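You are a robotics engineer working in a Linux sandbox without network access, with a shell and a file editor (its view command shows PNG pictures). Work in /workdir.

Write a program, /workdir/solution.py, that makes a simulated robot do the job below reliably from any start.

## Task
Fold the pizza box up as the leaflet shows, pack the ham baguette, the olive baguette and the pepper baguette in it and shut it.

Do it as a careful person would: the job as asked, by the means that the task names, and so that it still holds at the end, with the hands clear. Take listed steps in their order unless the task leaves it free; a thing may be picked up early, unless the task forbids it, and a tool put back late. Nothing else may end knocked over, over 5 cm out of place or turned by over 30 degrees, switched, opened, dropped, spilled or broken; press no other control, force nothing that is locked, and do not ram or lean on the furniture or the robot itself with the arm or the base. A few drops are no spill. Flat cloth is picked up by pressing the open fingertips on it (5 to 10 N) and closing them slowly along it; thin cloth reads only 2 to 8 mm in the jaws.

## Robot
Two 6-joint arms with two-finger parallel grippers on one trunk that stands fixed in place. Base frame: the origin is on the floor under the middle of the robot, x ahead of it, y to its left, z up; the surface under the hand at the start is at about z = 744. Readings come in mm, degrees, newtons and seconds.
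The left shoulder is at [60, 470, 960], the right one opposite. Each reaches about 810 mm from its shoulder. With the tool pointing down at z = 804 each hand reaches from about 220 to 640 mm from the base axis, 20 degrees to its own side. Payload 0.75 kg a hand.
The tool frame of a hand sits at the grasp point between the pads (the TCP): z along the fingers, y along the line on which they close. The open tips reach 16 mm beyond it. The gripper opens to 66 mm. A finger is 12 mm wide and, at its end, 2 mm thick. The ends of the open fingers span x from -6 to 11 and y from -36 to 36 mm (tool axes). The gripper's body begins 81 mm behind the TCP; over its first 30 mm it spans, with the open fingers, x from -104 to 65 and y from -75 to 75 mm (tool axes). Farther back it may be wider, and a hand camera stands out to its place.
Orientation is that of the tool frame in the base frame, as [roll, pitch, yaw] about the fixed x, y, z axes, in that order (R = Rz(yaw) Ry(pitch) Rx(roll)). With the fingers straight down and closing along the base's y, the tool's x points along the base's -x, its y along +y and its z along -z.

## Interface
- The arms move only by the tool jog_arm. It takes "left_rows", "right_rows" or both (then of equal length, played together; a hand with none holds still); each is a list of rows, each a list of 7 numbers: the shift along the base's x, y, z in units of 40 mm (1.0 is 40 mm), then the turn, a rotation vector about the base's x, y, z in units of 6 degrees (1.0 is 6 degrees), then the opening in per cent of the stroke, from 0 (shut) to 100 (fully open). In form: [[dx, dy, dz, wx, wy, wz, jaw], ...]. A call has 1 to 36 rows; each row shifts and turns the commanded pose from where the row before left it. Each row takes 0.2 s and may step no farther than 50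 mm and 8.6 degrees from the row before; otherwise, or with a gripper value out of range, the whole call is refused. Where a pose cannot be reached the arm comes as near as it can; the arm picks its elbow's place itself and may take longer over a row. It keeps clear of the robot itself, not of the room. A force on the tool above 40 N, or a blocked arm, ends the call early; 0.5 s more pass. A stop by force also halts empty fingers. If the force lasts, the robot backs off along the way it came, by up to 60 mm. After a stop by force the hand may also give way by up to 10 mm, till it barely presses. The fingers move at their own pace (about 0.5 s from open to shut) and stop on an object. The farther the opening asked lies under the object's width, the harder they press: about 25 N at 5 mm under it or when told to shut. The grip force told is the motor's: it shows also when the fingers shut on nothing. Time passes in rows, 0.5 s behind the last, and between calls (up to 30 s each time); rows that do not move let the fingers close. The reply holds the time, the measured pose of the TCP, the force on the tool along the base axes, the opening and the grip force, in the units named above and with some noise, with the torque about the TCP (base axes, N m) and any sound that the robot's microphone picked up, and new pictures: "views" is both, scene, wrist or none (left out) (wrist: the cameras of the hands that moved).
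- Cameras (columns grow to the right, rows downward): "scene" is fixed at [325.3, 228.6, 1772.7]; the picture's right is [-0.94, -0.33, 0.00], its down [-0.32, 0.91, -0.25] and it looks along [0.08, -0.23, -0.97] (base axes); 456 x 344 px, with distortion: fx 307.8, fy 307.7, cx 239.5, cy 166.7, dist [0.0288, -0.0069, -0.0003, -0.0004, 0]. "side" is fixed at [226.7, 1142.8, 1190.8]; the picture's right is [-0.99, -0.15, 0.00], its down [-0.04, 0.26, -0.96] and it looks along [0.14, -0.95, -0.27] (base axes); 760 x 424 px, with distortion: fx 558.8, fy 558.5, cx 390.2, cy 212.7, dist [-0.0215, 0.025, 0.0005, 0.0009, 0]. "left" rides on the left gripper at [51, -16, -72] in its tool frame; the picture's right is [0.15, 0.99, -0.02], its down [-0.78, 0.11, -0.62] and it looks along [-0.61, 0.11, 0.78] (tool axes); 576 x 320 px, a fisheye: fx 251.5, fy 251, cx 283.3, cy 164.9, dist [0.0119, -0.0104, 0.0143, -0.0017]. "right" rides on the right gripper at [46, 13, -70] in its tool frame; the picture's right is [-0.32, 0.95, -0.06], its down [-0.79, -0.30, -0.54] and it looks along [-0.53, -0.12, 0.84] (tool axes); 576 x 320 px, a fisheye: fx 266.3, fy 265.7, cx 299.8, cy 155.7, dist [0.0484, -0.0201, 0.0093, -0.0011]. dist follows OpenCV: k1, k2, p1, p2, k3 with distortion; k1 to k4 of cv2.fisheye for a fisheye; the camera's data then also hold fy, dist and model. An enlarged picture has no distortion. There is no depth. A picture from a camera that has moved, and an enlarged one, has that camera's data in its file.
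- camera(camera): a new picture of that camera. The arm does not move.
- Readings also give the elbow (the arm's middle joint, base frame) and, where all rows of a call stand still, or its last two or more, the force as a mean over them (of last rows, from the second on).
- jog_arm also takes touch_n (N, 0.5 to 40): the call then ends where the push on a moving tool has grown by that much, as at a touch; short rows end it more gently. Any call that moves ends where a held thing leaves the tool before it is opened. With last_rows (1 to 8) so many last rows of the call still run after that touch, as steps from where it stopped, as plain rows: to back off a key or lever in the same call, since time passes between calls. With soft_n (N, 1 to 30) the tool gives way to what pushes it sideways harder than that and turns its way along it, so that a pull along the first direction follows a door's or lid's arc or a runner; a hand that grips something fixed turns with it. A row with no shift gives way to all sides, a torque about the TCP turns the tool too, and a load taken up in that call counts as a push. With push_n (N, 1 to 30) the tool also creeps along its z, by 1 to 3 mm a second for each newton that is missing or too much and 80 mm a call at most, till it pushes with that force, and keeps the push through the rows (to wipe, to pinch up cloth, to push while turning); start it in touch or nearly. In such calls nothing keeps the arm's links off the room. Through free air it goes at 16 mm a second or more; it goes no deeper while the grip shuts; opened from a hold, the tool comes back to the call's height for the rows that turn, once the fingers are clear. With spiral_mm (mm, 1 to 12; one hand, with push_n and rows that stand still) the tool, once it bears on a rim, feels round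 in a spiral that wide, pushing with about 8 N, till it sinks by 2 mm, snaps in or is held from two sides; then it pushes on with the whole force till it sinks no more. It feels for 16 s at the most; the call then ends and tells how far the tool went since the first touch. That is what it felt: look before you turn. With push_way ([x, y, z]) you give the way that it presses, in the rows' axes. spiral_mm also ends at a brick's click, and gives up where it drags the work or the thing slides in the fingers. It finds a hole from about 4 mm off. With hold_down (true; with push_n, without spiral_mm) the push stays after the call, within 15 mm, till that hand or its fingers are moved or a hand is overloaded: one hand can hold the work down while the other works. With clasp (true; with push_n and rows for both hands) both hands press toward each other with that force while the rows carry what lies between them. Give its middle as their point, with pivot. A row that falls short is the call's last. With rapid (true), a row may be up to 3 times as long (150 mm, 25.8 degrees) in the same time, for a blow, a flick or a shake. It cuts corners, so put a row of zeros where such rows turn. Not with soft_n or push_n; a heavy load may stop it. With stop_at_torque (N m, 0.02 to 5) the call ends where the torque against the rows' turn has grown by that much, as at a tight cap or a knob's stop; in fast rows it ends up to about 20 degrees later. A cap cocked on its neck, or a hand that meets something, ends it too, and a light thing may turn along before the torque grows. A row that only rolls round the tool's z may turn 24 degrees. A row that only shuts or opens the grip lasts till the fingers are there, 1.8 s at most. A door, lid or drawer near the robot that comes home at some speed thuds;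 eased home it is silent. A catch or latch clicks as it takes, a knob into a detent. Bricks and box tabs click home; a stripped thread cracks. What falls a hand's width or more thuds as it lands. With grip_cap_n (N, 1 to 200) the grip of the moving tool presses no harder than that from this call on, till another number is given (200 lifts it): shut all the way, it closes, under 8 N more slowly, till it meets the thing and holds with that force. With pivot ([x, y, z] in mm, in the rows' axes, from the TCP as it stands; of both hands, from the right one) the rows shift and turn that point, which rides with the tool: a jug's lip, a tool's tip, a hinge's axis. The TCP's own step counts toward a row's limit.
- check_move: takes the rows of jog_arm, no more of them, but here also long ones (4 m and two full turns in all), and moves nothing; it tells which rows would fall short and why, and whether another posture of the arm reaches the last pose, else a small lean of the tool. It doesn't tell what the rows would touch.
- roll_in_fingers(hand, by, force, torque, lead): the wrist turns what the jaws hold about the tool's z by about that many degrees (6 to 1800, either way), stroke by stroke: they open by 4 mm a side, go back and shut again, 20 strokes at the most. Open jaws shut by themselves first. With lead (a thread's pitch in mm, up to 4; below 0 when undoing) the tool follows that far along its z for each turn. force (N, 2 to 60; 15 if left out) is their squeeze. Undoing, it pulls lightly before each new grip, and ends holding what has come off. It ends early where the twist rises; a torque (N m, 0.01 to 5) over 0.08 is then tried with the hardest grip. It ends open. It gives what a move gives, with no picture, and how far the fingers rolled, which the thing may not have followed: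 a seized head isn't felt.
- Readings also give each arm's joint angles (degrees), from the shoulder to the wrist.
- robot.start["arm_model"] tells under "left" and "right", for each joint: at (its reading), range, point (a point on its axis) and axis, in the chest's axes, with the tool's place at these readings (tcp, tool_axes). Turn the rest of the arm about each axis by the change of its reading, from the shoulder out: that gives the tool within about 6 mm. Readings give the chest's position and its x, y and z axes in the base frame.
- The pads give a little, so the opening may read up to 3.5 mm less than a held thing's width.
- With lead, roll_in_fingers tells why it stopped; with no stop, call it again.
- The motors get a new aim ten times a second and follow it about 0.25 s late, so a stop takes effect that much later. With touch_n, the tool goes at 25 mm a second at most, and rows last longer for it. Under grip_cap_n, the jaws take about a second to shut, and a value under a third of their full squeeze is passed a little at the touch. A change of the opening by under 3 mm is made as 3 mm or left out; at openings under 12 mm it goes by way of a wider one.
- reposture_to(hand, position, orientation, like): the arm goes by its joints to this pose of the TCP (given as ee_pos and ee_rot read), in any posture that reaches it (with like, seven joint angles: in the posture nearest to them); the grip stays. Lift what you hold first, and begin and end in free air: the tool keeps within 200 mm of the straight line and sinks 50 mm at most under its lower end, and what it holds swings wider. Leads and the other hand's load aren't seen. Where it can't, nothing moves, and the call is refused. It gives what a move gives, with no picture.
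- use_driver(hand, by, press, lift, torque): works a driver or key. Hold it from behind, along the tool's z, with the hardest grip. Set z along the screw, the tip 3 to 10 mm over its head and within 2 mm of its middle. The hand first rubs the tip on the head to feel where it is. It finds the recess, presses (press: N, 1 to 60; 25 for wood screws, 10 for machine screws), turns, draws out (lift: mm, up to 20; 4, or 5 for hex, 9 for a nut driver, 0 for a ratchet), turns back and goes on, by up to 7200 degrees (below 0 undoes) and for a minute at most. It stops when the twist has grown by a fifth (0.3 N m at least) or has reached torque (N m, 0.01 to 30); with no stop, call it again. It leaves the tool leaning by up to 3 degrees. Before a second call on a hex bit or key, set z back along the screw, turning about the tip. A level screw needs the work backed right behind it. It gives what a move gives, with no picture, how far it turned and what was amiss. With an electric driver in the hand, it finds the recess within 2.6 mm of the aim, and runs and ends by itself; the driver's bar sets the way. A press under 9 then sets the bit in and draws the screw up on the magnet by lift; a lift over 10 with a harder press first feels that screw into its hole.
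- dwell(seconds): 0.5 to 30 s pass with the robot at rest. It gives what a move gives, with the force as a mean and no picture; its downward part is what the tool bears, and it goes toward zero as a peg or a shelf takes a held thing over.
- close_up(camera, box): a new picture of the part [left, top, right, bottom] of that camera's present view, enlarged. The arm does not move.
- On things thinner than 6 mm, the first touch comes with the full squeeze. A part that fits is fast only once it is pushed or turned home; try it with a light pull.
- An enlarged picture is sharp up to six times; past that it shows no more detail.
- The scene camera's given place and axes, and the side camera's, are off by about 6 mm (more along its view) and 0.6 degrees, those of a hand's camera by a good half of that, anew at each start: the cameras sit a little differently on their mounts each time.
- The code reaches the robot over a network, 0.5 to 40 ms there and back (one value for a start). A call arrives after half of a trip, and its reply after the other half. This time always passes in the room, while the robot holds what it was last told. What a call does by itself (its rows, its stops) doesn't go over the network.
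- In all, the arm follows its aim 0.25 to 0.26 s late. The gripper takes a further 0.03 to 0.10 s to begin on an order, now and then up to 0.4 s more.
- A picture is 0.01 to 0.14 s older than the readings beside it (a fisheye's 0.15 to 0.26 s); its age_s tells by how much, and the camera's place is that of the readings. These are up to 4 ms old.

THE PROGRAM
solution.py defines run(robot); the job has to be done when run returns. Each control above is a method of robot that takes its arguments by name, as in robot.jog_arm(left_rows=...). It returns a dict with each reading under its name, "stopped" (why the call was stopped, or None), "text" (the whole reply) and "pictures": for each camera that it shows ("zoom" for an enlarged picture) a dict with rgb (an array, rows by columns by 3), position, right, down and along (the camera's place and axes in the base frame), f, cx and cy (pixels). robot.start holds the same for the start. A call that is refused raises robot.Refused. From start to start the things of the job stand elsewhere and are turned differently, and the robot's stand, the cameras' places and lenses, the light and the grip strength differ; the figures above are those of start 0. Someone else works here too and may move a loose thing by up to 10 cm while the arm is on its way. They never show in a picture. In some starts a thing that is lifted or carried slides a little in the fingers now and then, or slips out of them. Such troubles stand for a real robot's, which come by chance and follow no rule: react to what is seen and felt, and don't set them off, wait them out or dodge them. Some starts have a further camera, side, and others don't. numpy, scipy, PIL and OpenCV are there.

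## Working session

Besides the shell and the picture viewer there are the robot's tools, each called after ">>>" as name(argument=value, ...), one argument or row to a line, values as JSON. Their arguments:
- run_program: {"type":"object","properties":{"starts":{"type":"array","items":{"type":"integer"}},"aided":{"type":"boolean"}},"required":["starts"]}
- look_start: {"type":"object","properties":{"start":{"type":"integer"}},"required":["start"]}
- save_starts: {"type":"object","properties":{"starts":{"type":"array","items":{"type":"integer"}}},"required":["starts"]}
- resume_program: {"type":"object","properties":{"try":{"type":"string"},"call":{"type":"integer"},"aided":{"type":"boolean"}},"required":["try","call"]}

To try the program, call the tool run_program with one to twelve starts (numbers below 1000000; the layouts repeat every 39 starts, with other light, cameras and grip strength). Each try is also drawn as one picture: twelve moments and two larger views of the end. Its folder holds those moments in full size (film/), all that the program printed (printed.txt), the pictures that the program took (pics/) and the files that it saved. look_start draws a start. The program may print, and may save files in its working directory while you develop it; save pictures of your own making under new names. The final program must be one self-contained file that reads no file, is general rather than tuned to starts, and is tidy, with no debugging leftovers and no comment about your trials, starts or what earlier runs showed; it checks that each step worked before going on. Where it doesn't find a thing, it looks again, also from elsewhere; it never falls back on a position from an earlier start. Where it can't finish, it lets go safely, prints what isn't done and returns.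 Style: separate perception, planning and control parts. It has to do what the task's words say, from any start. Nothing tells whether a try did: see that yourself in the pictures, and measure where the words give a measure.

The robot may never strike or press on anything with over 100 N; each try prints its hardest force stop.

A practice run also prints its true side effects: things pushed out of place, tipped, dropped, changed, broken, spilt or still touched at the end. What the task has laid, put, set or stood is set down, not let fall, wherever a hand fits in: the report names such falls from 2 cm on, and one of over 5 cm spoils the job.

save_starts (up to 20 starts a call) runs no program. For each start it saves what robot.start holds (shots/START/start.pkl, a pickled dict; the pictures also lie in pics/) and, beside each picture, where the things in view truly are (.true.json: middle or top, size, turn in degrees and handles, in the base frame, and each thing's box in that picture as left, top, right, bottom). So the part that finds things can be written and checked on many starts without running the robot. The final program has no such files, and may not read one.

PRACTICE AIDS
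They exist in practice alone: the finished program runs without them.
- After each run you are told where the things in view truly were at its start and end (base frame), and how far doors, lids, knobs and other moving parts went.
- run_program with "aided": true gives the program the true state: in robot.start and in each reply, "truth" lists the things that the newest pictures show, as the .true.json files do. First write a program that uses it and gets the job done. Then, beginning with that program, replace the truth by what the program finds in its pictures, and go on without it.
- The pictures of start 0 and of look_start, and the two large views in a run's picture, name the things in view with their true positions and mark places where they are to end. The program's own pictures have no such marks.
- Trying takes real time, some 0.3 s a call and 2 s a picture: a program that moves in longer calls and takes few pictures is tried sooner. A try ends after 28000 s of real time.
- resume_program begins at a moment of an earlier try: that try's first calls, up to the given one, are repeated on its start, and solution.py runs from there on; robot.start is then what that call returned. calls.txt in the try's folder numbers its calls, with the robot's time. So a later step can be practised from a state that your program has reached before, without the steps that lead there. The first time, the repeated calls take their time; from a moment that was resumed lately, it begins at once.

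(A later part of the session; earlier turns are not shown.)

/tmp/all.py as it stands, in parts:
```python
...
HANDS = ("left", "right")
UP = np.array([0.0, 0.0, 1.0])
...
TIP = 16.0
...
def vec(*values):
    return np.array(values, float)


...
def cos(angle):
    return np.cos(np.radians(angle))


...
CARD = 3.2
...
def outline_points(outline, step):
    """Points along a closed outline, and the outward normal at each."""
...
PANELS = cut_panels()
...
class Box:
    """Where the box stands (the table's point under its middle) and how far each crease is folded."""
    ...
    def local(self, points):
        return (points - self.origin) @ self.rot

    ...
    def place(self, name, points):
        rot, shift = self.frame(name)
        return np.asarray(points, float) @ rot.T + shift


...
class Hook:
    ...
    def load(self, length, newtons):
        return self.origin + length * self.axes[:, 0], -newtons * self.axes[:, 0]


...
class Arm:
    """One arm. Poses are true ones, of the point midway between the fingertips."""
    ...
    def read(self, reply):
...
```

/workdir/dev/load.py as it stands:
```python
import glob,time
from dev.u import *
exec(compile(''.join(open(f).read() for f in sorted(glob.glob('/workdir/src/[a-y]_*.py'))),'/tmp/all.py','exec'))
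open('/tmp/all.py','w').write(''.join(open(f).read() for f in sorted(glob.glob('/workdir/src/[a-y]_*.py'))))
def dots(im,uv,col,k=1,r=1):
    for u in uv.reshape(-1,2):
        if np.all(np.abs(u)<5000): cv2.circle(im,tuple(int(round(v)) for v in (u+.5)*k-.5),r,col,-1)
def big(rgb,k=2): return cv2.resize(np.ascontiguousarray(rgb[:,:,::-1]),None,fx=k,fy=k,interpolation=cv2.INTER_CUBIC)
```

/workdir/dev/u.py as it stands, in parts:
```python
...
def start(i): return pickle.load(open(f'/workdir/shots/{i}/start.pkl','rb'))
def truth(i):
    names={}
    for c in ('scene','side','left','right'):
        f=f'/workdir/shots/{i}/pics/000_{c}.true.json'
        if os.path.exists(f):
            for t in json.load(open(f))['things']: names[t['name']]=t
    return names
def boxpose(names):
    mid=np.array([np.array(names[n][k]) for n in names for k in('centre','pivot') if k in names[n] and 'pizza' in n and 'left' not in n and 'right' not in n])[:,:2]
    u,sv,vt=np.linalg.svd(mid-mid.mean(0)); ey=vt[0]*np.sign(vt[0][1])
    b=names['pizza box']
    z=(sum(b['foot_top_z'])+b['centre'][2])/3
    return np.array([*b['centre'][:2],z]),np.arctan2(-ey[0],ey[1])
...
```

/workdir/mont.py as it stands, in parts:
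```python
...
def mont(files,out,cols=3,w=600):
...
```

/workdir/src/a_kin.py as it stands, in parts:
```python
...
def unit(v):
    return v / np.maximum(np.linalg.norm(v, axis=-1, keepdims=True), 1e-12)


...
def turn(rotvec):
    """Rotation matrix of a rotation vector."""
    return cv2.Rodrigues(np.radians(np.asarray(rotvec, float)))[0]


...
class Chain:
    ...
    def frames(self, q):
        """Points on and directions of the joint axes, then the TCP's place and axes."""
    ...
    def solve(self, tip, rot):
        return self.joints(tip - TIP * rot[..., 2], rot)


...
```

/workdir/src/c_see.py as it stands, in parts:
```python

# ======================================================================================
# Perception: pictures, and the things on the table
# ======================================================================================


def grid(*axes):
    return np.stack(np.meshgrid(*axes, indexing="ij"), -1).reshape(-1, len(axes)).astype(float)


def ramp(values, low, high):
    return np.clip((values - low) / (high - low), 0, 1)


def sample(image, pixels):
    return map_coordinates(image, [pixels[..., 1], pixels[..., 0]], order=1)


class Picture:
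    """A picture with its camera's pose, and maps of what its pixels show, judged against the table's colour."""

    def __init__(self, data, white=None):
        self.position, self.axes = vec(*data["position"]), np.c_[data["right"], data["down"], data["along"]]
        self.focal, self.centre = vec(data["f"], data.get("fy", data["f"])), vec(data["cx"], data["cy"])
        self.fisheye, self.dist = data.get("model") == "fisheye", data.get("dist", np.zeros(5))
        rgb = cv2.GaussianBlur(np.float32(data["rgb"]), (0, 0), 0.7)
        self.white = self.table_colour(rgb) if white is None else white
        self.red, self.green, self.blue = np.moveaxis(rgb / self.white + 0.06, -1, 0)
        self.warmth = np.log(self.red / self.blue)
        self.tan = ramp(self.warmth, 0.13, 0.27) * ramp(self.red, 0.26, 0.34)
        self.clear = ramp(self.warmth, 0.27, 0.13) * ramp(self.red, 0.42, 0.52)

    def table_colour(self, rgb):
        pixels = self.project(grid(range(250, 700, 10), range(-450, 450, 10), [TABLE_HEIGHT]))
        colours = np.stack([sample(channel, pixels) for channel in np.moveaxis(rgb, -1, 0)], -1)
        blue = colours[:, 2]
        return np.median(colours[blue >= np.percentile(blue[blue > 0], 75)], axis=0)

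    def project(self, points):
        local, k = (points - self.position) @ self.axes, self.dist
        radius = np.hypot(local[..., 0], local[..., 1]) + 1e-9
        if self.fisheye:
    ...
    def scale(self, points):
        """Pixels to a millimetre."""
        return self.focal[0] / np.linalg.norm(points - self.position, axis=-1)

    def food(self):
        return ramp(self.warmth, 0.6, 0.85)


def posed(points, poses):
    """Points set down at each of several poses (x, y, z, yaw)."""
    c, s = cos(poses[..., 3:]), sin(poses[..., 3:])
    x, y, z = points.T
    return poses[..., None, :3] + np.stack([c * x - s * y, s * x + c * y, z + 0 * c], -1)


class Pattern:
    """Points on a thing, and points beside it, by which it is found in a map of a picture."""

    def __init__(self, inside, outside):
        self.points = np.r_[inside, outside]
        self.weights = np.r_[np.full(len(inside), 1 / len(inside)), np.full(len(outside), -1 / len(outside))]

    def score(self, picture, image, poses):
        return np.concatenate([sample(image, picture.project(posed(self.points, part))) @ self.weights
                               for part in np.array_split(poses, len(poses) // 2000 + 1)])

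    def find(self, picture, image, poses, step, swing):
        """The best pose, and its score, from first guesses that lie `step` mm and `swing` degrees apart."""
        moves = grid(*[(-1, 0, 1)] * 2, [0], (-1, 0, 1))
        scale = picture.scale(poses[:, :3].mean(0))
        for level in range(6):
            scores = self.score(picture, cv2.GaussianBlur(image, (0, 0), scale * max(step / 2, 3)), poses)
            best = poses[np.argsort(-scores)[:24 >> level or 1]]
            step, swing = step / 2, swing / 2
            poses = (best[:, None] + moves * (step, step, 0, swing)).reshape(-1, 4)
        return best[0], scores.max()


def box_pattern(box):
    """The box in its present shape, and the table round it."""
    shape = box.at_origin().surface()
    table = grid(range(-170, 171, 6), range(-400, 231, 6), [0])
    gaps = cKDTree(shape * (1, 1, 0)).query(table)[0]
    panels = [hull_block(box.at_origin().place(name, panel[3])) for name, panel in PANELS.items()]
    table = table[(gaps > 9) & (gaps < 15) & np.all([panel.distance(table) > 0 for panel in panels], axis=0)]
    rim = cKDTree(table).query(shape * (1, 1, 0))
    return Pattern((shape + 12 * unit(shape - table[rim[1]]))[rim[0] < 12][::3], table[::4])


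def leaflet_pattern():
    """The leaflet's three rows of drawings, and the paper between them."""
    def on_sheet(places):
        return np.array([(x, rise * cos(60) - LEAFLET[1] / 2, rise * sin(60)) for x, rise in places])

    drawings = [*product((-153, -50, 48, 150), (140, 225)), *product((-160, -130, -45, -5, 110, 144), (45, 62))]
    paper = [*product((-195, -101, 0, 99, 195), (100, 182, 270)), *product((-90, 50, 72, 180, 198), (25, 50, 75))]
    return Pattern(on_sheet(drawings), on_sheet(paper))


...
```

View /tmp/m.png

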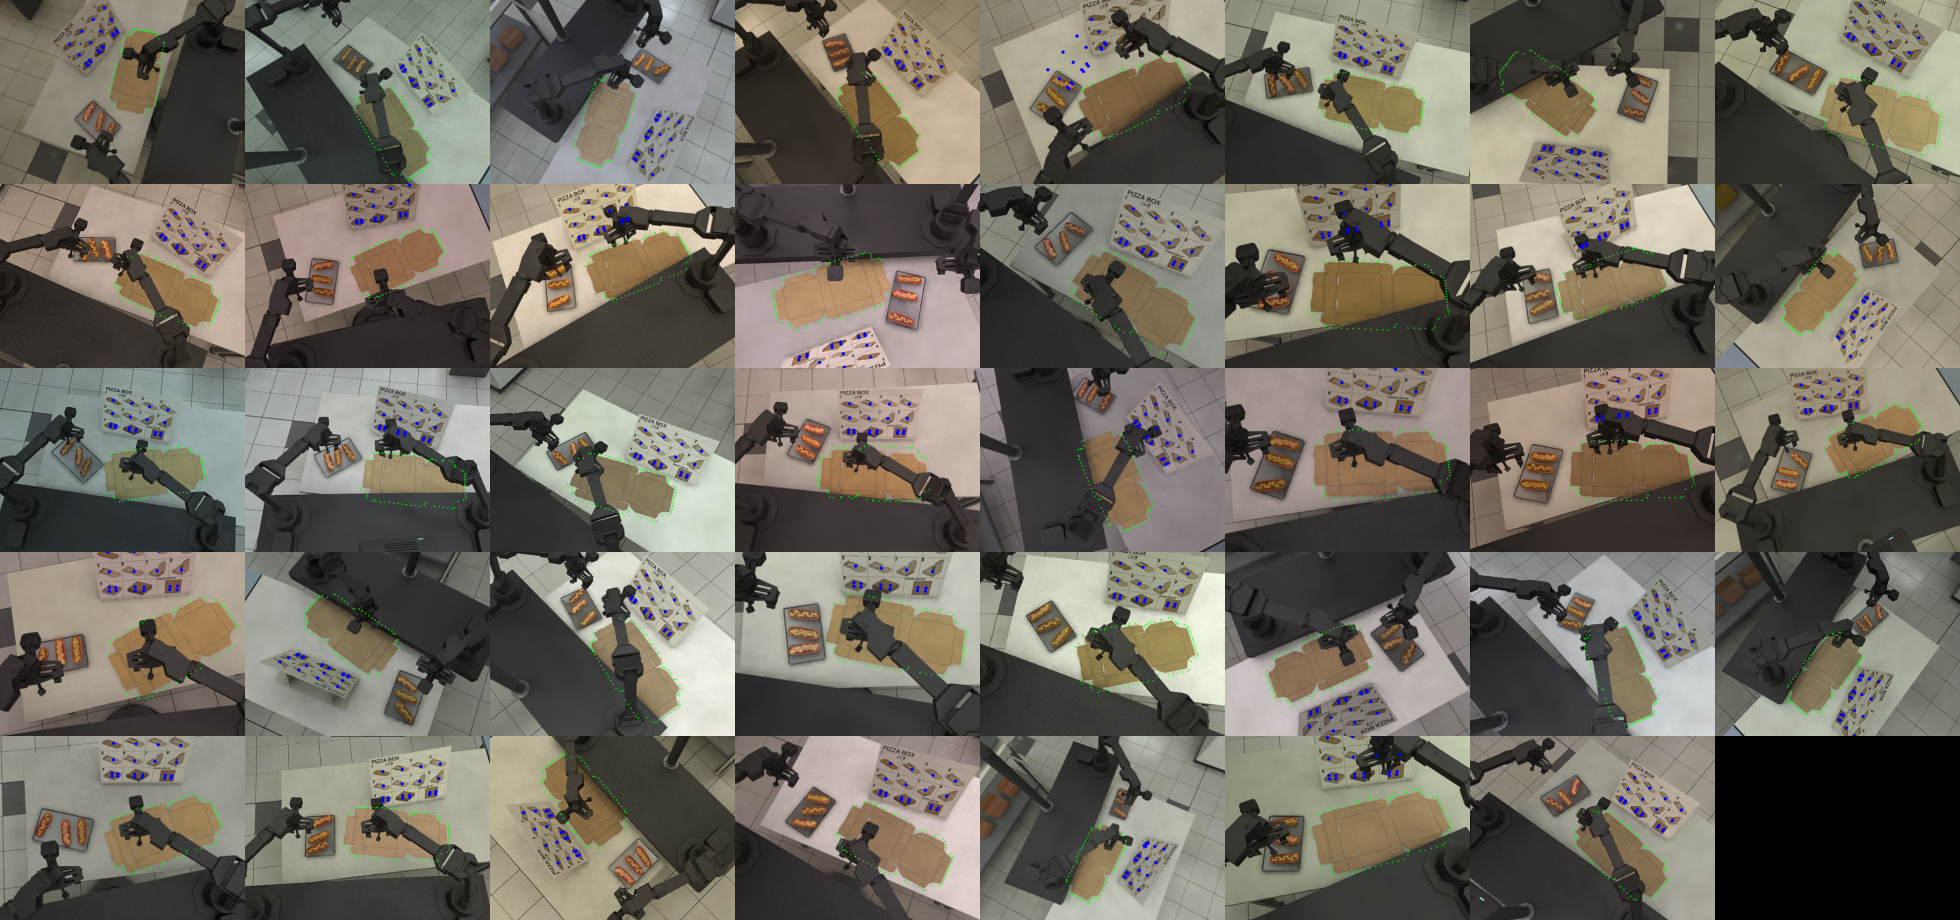

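```bash
cd /workdir && cat > /tmp/t.py <<'EOF'
exec(open('/workdir/dev/load.py').read())
def edges(par):
    w0,w1,t0,t1,v0,v1,z0=par
    P=[];T=[];K=[]
    for s in(1,-1):
        c=[vec(w0+24*w1,s*(33+t0+24*t1),-24),vec(w0,s*(33+t0),0),None,vec(6,s*33,z0),vec(-6,s*33,z0),None,vec(-v0,s*33,0),vec(-v0-24*v1,s*33,-24)]
        for k,(a,b) in enumerate(zip(c[::3],c[1::3])):
            for t in np.linspace(.15,.85,8): P.append(a+t*(b-a)); T.append(s*unit(b-a)); K.append(k)
    return np.array(P),np.array(T),np.array(K)
par=vec(6,.35,2,.43,6,.35,0)
D=[];ims=[]
for i in range(39):
  s=start(i)
  for h in HANDS:
    p=Picture(s['pictures'][h]); R=Rotation.from_euler('xyz',s[h+'_ee_rot'],degrees=True).as_matrix(); tip=vec(*s[h+'_ee_pos'])+16*R[:,2]
    p.position=(p.position-tip)@R; p.axes=R.T@p.axes; D.append((p,s['pictures'][h]['rgb'],np.zeros(3)))
def match(p,x,par,rng):
    P,T,K=edges(par); u=p.project(P+x); t=unit(p.project(P+x+.1*T)-u); n=np.c_[-t[:,1],t[:,0]]
    s=np.arange(-rng-2,rng+2.01,.5); l=sample(np.minimum(p.red,.6),u[:,None]+s[None,:,None]*n[:,None]); l=sample(p.red,u[:,None]+s[None,:,None]*n[:,None])
    g=(l[:,6:-2]-l[:,2:-6])*(l[:,:-8]<.4); k=g.argmax(1); good=g.max(1)>.12
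    return u+s[4:-4][k][:,None]*n,n,good
for it,rng in enumerate((20,10,5,4,4)):
    M=[match(p,x,par,rng) for p,_,x in D]
    def res(p,x,par,m): return (((p.project(edges_c+x)-m[0])*m[1]).sum(1)*m[2])
    Js=[];rs=[]
    for (p,_,x),m in zip(D,M):
        edges_c=edges(par)[0]
        x[:]=least_squares(lambda x:np.r_[res(p,x,par,m),x/3],x,loss='cauchy',f_scale=rng/4).x
    if it>0:
      for _ in range(3):
        A=np.diag(1/vec(.5,.2,.5,.2,.5,.2,.5)**2); b=A@(vec(6,.35,2,.43,6,.35,0)-par); E0=edges(par)[0]; Es=[edges(par+.01*e)[0] for e in np.eye(7)]; st=[]
        for (p,_,x),m in zip(D,M):
            f=lambda E:((p.project(E)-m[0])*m[1]).sum(1)*m[2]
            r=f(E0+x); w=1/np.sqrt(1+r**2)*.7; Jp=np.array([(f(E+x)-r)/.01*w for E in Es]).T; Jx=np.array([(f(E0+x+.01*e)-r)/.01*w for e in np.eye(3)]).T; r=r*w
            H=np.linalg.inv(Jx.T@Jx+np.eye(3)/4); gx=Jx.T@r+x/4; A+=Jp.T@Jp-Jp.T@Jx@H@Jx.T@Jp; b-=Jp.T@r-Jp.T@Jx@H@gx; st.append((H,gx,Jx.T@Jp))
        d=np.linalg.solve(A,b); par+=d
        for (p,_,x),(H,gx,C) in zip(D,st): x-=H@(gx+C@d)
    edges_c=edges(par)[0]; R=np.array([res(p,x,par,m) for (p,_,x),m in zip(D,M)]); X=np.array([d[2] for d in D])
    print(par,'mean',X.mean(0),'sd',X.std(0),'res',np.median(np.abs(R)),'good',np.min([m[2].mean() for m in M]))
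print(np.median(R,0).reshape(6,8))
for p,rgb,x in D[:12]:
    im=big(rgb,3); dots(im,p.project(edges_c+x),(0,255,0),3,2); dots(im,p.project(edges_c),(0,0,255),3,1); ims.append(im[100:760,380:1400])
mont(ims,'/tmp/m.png',4,480)
EOF
./py /tmp/t.py
```

```text
[6.   0.35 2.   0.43 6.   0.35 0.  ] mean [ 2.55 -0.71 -3.2 ] sd [3.56 2.4  3.66] res 2.761342177926256 good 0.8541666666666666
[7.35 0.19 2.26 0.47 2.25 0.12 0.69] mean [ 1.06 -0.65 -0.15] sd [2.84 2.33 3.13] res 0.47673342915586414 good 0.8333333333333334
[7.49 0.21 2.27 0.41 2.84 0.15 0.74] mean [ 0.97 -0.69  0.18] sd [2.94 2.34 3.41] res 0.3750646569326278 good 0.7916666666666666
[7.5  0.21 2.24 0.41 2.74 0.17 0.75] mean [ 0.97 -0.69  0.14] sd [2.93 2.33 3.39] res 0.41693471716052755 good 0.7708333333333334
[7.52 0.21 2.23 0.41 2.73 0.18 0.76] mean [ 0.98 -0.69  0.12] sd [2.93 2.33 3.39] res 0.4484905570474661 good 0.7916666666666666
[[-0.02 -0.01 -0.    0.    0.01  0.02  0.02  0.02]
 [-0.43 -0.46 -0.41 -0.42 -0.43 -0.44  0.47  1.92]
 [-0.01  0.    0.02  0.04  0.16  0.45  0.49  0.52]
 [-0.02 -0.01 -0.   -0.    0.    0.   -0.    0.03]
 [-0.38 -0.43 -0.41 -0.15 -0.35 -0.14  0.5   1.98]
 [ 0.01  0.02  0.02  0.04  0.06  0.05  0.23  0.05]]
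```

View /tmp/m.png

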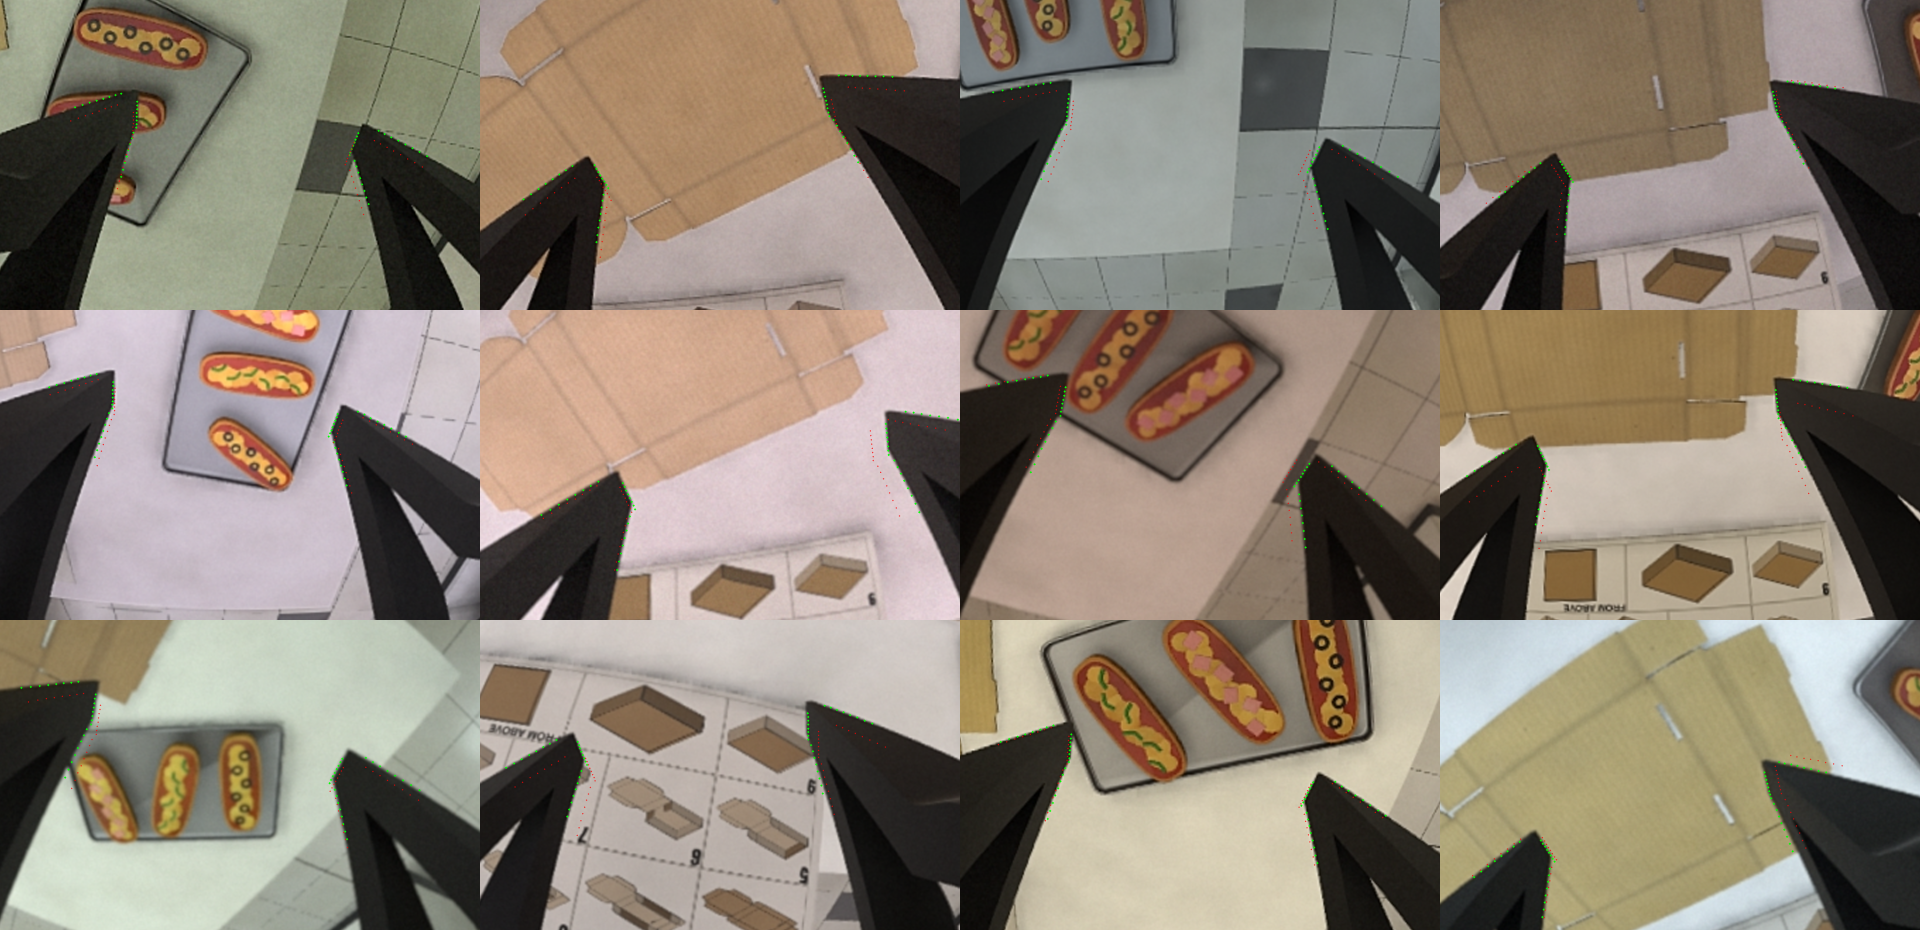

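```bash
cd /workdir && python3 - <<'EOF'
s=open('src/c_see.py').read()
a=s.index('def box_pattern'); b=s.index('def leaflet_pattern')
s=s[:a]+s[b:]
s=s.replace('''    def food(self):
        return ramp(self.warmth, 0.6, 0.85)
''','''    def food(self):
        return ramp(self.warmth, 0.6, 0.85)

    def across(self, points, tangents, outwards):
        """Where edges lie in the picture, their outward normals there, and the pixels they move a millimetre."""
        pixels = self.project(points)
        rates = self.project(points[:, None] + 0.1 * np.eye(3)) / 0.1 - pixels[:, None] / 0.1
        normals = unit((tangents[:, None] @ rates)[:, 0, ::-1] * (1, -1))
        rates = (rates @ normals[..., None])[..., 0]
        signs = np.sign((rates * outwards).sum(1))[:, None]
        return pixels, signs * normals, signs * rates


def find_steps(image, inside, outside, pixels, normals, reach, least):
    """How far along each normal the image steps down from `inside` to `outside`; NaN where it doesn't."""
    offsets = np.arange(-np.ceil(np.max(reach)) - 3, np.ceil(np.max(reach)) + 3.1, 0.5)
    lines = pixels[:, None] + offsets[:, None] * normals[:, None]
    aside = 2 * normals[:, None, ::-1] * (1, -1)
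    one, other = (values[:, 3:-9] - values[:, 9:-3] for values in sample(image, np.array([lines + aside, lines - aside])))
    drops, offsets = (one + other) / 2, offsets[6:-6]
    valid = ((sample(inside, lines[:, :-12]) > 0.5) & (sample(outside, lines[:, 12:]) > 0.5)
             & (np.minimum(one, other) > np.maximum(least, 0.6 * drops)) & (np.abs(offsets) <= np.c_[reach]))
    peaks = (valid * drops * (1 - 0.5 * np.abs(offsets) / np.c_[reach])).argmax(1)
    weights = np.maximum(drops, 0) ** 4 * (np.abs(offsets - offsets[peaks, None]) <= 2) + 1e-12
    return np.where(valid.any(1), weights @ offsets / weights.sum(1), np.nan)


def finger_edges():
    """Points, tangents and outward normals of the open fingers' outline, as the hand's camera sees it."""
    edges = np.array([[(13.5, 45.1, -24), (8.5, 35.2, 0), (1, 0, 0)], [(8.5, 33, 0.8), (-1.7, 33, 0.8), (0, 0, 1)],
                      [(-1.7, 33, 0), (-6, 33, -24), (-1, 0, 0)]])
    return np.array([(a + t * (b - a), unit(b - a), out) for a, b, out in np.r_[edges, edges * (1, -1, 1)]
                     for t in np.linspace(0.2, 0.8, 7)]).transpose(1, 0, 2)


def camera_mount(picture, tip, rot):
    """Place and axes of a hand's camera in the tool's axes, set right by the fingertips in its picture."""
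    points, tangents, outwards = finger_edges() @ rot.T
    shift, dark = np.zeros(3), ramp(picture.red, 0.45, 0.35)
    for reach in (28, 20, 12, 6, 3, 3):
        pixels, normals, rates = picture.across(tip + shift + points, tangents, outwards)
        offsets = find_steps(-picture.red, dark, 1 - dark, pixels, normals, reach, 0.08)
        weights = np.nan_to_num(1 / (1 + (2 * offsets / reach) ** 2))
        shift += np.linalg.solve(rates.T * weights @ rates + np.eye(3) / 9,
                                 rates.T @ (weights * np.nan_to_num(offsets)) - shift / 9)
    return ((picture.position - tip - shift) @ rot, rot.T @ picture.axes) if weights.mean() > 0.6 else None
''')
s+='''

# ======================================================================================
# Perception: the box's pose and folds, and the errors of cameras and arms
# ======================================================================================


def lineage(name):
    return [name, *lineage(PANELS[name][0])] if PANELS[name][0] else []


def slab_planes(outline):
    normals = np.cross(unit(np.roll(outline, -1, 0) - outline), UP)
    planes = np.r_[np.c_[normals, (normals * outline).sum(1)], [(0, 0, 1, CARD / 2), (0, 0, -1, CARD / 2)]]
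    return np.resize(planes, (9, 4))


PANEL_NAMES = list(PANELS)
SLABS = np.array([slab_planes(panel[3]) for panel in PANELS.values()])
MOVED_BY = np.array([[other in lineage(name) for other in PANELS] for name in PANELS])
EDGES = np.concatenate([np.insert(np.hstack(outline_points(panel[3], 7)), 6, i, axis=1)
                        for i, panel in enumerate(PANELS.values())])


class Contour:
    """Points on the edges of the box's panels that are in sight from `eye`."""

    def __init__(self, box, eye, panels=None):
        rots, shifts = (np.array(parts) for parts in zip(*map(box.frame, PANELS)))
        self.normals = SLABS[..., :3] @ rots.transpose(0, 2, 1)
        self.heights = SLABS[..., 3] + (self.normals @ (shifts - eye)[..., None])[..., 0]
        edges = EDGES if panels is None else EDGES[panels[EDGES[:, 6].astype(int)]]
        panel = edges[:, 6].astype(int)
        points, outwards = ((rots[panel] @ edges[:, i:i + 3, None])[..., 0] for i in (0, 3))
        faces, rays = rots[panel, :, 2], points + shifts[panel] - eye
        rays += CARD / 2 * faces * np.sign((rays * faces).sum(1) * -(rays * outwards).sum(1))[:, None]
        tangents = np.cross(faces, outwards)
        aside = unit(np.cross(tangents, rays))
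        aside *= np.sign((aside * outwards).sum(1))[:, None]
        lengths = np.linalg.norm(rays, axis=1)
        near, far = (self.hits(unit(rays + np.c_[room] * aside)) for room in (0.5, 1.5 + lengths / 200))
        depth = np.minimum(near, far)
        turned = np.abs((faces * rots[depth.argmin(1), :, 2]).sum(1)) < cos(25)
        seen = (near.min(1) > lengths - 3) & (turned | (depth.min(1) > lengths + 12))
        self.points, self.tangents, self.outwards = (v[seen] for v in (eye + rays, tangents, aside))
        self.panel, self.against_table = panel[seen], np.isinf(depth.min(1))[seen]

    def hits(self, rays):
        """How far each ray goes till it meets each panel."""
        slopes = (rays @ self.normals.reshape(-1, 3).T).reshape(len(rays), -1, 9) + 1e-12
        lengths = self.heights / slopes
        enter, leave = np.where(slopes < 0, lengths, 0).max(2), np.where(slopes > 0, lengths, np.inf).min(2)
        return np.where(enter < leave, enter, np.inf)


def box_pattern(box, picture):
    contour = Contour(box, picture.position)
    return Pattern(*(box.local(contour.points + room * contour.outwards)[contour.against_table][::2] for room in (-7, 7)))


def box_mask(box, picture):
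    mask = np.zeros(picture.red.shape, np.uint8)
    for i, (name, panel) in enumerate(PANELS.items()):
        outline = np.linspace(panel[3], np.roll(panel[3], -1, 0), 8, endpoint=False, axis=1).reshape(-1, 3)
        for face in (-CARD / 2, CARD / 2):
            pixels = np.clip(picture.project(box.place(name, outline + face * UP)), -5000, 5000)
            cv2.fillPoly(mask, [np.int32(16 * pixels)], 1, shift=4)
    return mask


def twists(points, axes):
    """Velocity at the origin and rate of turn, for a degree about each axis."""
    return np.radians(np.c_[np.cross(points, axes), axes])


class Tracker:
    """A Kalman filter over the box's pose and folds, the scene camera's mount, and the arms' joint errors.

    An arm's error has a lasting part, and a passing one that changes with its posture.
    """

    POSE, FOLDS, SCENE = np.r_[:4], np.r_[4:19], np.r_[19:25]
    LASTING = {"left": np.r_[25:31], "right": np.r_[31:37]}
    PASSING = {"left": np.r_[37:43], "right": np.r_[43:49]}
    PLAY = vec(0.15, 0.15, 0.2, 0.4, 0.3, 0.5)

    def __init__(self, chains, pose):
        self.chains, self.mean = chains, np.r_[pose, np.zeros(45)]
        self.cov = np.diag(np.r_[30, 30, 8, 5, [0.3] * 15, 6, 6, 10, [0.6] * 3, [1.5, 1, 1, 4, 2, 4] * 2,
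                                 self.PLAY, self.PLAY] ** 2)

    @property
    def box(self):
        return Box(self.mean[:3], self.mean[3], zip(PANELS, self.mean[self.FOLDS]))

    def joint_error(self, hand):
        return self.mean[self.LASTING[hand]] + self.mean[self.PASSING[hand]]

    def assume(self, which, values, spread):
        """Forget what was known of some numbers."""
        self.mean[which], self.cov[which], self.cov[:, which] = values, 0, 0
        self.loosen(which, spread)

    def loosen(self, which, spread):
        self.cov[which, which] += np.square(spread)

    def assume_fold(self, name, angle, spread):
        self.assume(self.FOLDS[PANEL_NAMES.index(name)], angle, spread)

    def place_camera(self, view):
        """Put a view's camera where it is now thought to be; returns how each number moves it."""
        moves = np.zeros((len(self.mean), 6))
        if view.camera in HANDS:
            points, axes, tcp, rot = self.chains[view.camera].frames(view.joints + self.joint_error(view.camera))
            view.picture.position, view.picture.axes = tcp + rot @ (view.mount[0] + TIP * UP), rot @ view.mount[1]
            moves[self.LASTING[view.camera]] = moves[self.PASSING[view.camera]] = twists(points, axes)
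        else:
            shift, swing = self.mean[self.SCENE].reshape(2, 3)
            view.picture.position, view.picture.axes = view.mount[0] + shift, turn(swing) @ view.mount[1]
            moves[self.SCENE] = np.r_[np.eye(3, 6), twists(view.picture.position, np.eye(3))]
        return moves

    def measure(self, view, panels, part):
        """The outline's offsets (in units of their noise), how each number changes them, and which are not hidden."""
        moves, box, picture = -self.place_camera(view), self.box, view.picture
        moves[self.POSE] = np.r_[np.eye(3, 6), twists(box.origin, UP[None])]
        middles, axes = zip(*map(box.crease, PANEL_NAMES[1:]))
        moves[self.FOLDS[1:]] = twists(np.array(middles), -np.array(axes)[:, :, 1])
        contour = Contour(box, picture.position, panels)
        pixels, normals, rates = picture.across(contour.points, contour.tangents, contour.outwards)
        known = picture.tan + picture.clear
        use = contour.against_table & (sample(known, pixels + 3 * normals) * sample(known, pixels - 3 * normals) > 0.6)
        slopes = np.c_[rates, np.cross(contour.points, rates)][use] @ moves.T
        slopes[:, self.FOLDS] *= MOVED_BY[contour.panel[use]]
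        if not use.any():
            return np.zeros(0), slopes, np.zeros(0)
        noise = np.hypot(0.7, 0.7 * picture.scale(contour.points[use]))
        reach = 2.5 * noise + part * np.minimum(2.5 * np.sqrt((slopes @ self.cov * slopes).sum(1)), 50)
        offsets = find_steps(picture.warmth, picture.tan * (picture.warmth < 0.8), picture.clear,
                             pixels[use], normals[use], reach, 0.06)
        return offsets / noise, slopes / noise[:, None], reach / noise

    def fit(self, views, panels=None):
        """Update from the box's outline; returns the share of it that matches, and the new covariance."""
        prior, information = self.mean.copy(), np.linalg.inv(self.cov)
        for part in (1, 1, 0.6, 0.35, 0.2, 0.1, 0, 0):
            measured = [self.measure(view, panels, part) for view in views]
            offsets, slopes, reach = (np.concatenate(parts) for parts in zip(*measured))
            weights = np.nan_to_num(0.25 / (1 + (2.5 * offsets / reach) ** 2) ** 2) / (reach / 2.5)
            total = information + slopes.T * weights @ slopes
            self.mean += np.linalg.solve(total, slopes.T @ (weights * np.nan_to_num(offsets))
                                         + information @ (prior - self.mean))
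        return [np.abs(m[0]) < 1.5 for m in measured], np.linalg.inv(total)


@dataclass
class View:
    camera: str
    picture: Picture
    mount: tuple
    joints: np.ndarray = None
'''
open('src/c_see.py','w').write(s)
EOF
cat > /tmp/t.py <<'EOF'
exec(open('/workdir/dev/load.py').read())
np.set_printoptions(precision=1)
ims=[]
for i in range(39):
    s=start(i); t=truth(i); o,a=boxpose(t); p=Picture(s['pictures']['scene']); t0=time.time()
    BP=box_pattern(Box(vec(380,-100,742),0),p)
    b,sb=BP.find(p,p.tan-p.clear,grid(range(200,620,20),range(-400,200,20),[742],range(-180,180,8)),20,8); t1=time.time()
    arms={h:Arm(h,s) for h in HANDS}; T=Tracker({h:a.chain for h,a in arms.items()},b)
    v=View('scene',p,(p.position,p.axes)); m,T.cov=T.fit([v]); out=[i,round(sb,2),f'{m[0].mean():.2f}/{len(m[0])}']
    for h,arm in arms.items():
        p=Picture(s['pictures'][h]); mt=camera_mount(p,*arm.pose)
        if mt is None: out+=['nomount']; continue
        v=View(h,p,mt,arm.q_read); m,T.cov=T.fit([v]); out+=[h[0],f'{m[0].sum()}/{len(m[0])}']+([T.joint_error(h)] if h=='right' else [])
        if h=='right' and len(ims)<16 or len(m[0])>10 and m[0].mean()<.8:
            im=big(s['pictures'][h]['rgb'],1); c=Contour(T.box,p.position); dots(im,p.project(c.points[c.against_table]),(255,0,0)); ims.append(im)
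    print(*out,round(time.time()-t1,1))
mont(ims[:20],'/tmp/m.png',4,480)
EOF
./py /tmp/t.py
```

```text
0 1.55 0.97/211 l 78/85 r 166/176 [-0.2 -0.  -0.1  2.9 -1.   1.8] 0.2
1 0.93 0.93/147 l 45/46 r 150/176 [ 0.6 -0.2 -0.1 -0.9 -0.2 -2.5] 0.2
2 1.43 0.95/230 l 92/100 r 157/164 [-0.6 -0.2  0.2 -1.9  1.7 -0.5] 0.2
3 1.31 0.94/182 l 48/50 r 143/157 [ 1.   0.3  0.  -2.8  1.3 -4.5] 0.2
4 1.23 0.95/153 l 72/75 r 44/47 [ 0.3 -0.1 -0.1 -0.7 -0.1 -1.7] 0.2
5 1.61 0.95/216 l 61/71 r 179/203 [-0.9 -0.1 -0.2  2.1 -1.1  1.8] 0.2
6 1.11 0.95/147 l 61/71 r 133/146 [ 0.9 -0.3 -0.3 -4.5  0.5 -0.2] 0.2
7 1.68 0.96/228 l 72/78 r 170/186 [ 0.8 -0.   0.1 -2.8  0.6 -1.2] 0.2
8 1.47 0.97/192 l 67/80 r 186/200 [-0.9 -0.7 -0.5  3.7 -1.5 -1.3] 0.2
9 1.72 0.96/233 l 52/58 r 198/215 [-0.2  0.  -0.2  1.6 -1.1 -0.3] 0.2
10 1.27 0.94/157 l 85/95 r 118/124 [ 0.3 -0.1  0.  -2.3 -0.4 -1.1] 0.2
11 1.58 0.96/216 l 48/48 r 169/182 [-0.2  0.1  0.2 -0.3  1.1  1.5] 0.2
12 1.55 0.97/222 l 11/15 r 171/183 [ 0.6 -0.  -0.3 -6.2 -0.4  3.5] 0.2
13 1.04 0.92/127 l 99/108 r 126/135 [ 0.8  0.1 -0.5 -2.4 -0.4 -2.1] 0.2
14 0.92 0.93/108 l 60/66 r 114/121 [ 0.8  0.4 -0.1 -0.9 -0.6 -5.8] 0.2
15 1.74 0.96/230 l 52/58 r 209/217 [ 0.   0.1 -0.   1.1  0.2  2. ] 0.2
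16 1.61 0.97/212 l 62/63 r 166/182 [ 0.7 -0.1 -0.3 -0.8 -2.2  5.4] 0.2
17 0.75 0.92/90 l 46/48 r 143/151 [ 0.   0.4  0.5 -2.9  2.5 -3.2] 0.2
18 1.3 0.96/200 l 90/106 r 147/169 [-0.4  0.   0.  -0.9 -0.4  1.1] 0.2
19 1.21 0.94/149 l 96/101 r 149/171 [-0.2  0.3  0.1  1.1  0.3 -1.2] 0.2
20 1.22 0.96/158 l 93/100 r 121/131 [ 1.2  0.3 -0.2 -3.   0.3 -5.2] 0.2
21 1.57 0.95/214 l 57/63 r 131/139 [-0.   0.2  0.1 -1.1  1.8 -2.2] 0.2
22 1.3 0.94/164 l 45/50 r 124/134 [-0.8  0.4  0.   0.5  1.1  2.3] 0.2
23 1.52 0.96/197 l 66/73 r 154/170 [ 1.   0.5  0.1 -4.8  0.6  0.6] 0.2
24 1.62 0.94/220 l 75/82 r 163/189 [ 0.9  0.3  0.2 -1.1 -0.9  0.5] 0.2
25 1.24 0.95/160 l 59/62 r 136/148 [-0.   0.1 -0.1  0.3 -1.6  2.9] 0.2
26 1.19 0.96/153 l 96/102 r 132/138 [ 0.9 -0.  -0.2 -4.4  0.7  1.2] 0.2
27 1.54 0.95/214 l 33/42 r 165/186 [ 0.6 -0.1 -0.3 -3.2  1.2  2.4] 0.2
28 1.52 0.95/201 l 77/80 r 160/181 [ 0.9 -0.3 -0.1 -3.2  1.3  3.8] 0.2
29 1.53 0.97/216 l 55/61 r 150/156 [-0.5  0.2  0.5  3.2  1.2  0.1] 0.2
30 1.01 0.98/122 l 86/90 r 225/235 [-1.2 -0.2  0.3  2.   0.9 -0.3] 0.2
31 1.43 0.97/170 l 38/43 r 137/154 [-1.1  0.   0.1  4.6 -0.9  1.4] 0.2
32 1.58 0.95/228 l 137/149 r 151/158 [ 0.2  0.3 -0.2 -1.5 -0.4  2.7] 0.2
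33 1.53 0.96/217 l 30/36 r 203/211 [-0.5 -0.5 -0.3  2.4  0.4 -5.4] 0.2
34 1.27 0.94/156 l 0/0 r 128/138 [-0.1  0.4  0.5  2.4  0.2 -2.2] 0.2
35 1.56 0.95/220 l 50/55 r 192/199 [-1.   0.4  0.2  0.9  0.2 -3.2] 0.2
36 1.1 0.93/147 l 59/62 r 130/138 [ 0.3  0.4  0.2 -2.6  1.1 -2.4] 0.2
37 1.61 0.95/210 l 45/55 r 134/143 [-0.1  0.1 -0.1  0.1 -1.4  0.8] 0.2
38 1.3 0.96/189 l 49/52 r 201/218 [ 0.3 -0.1 -0.2  2.2 -0.4 -1.8] 0.2
```

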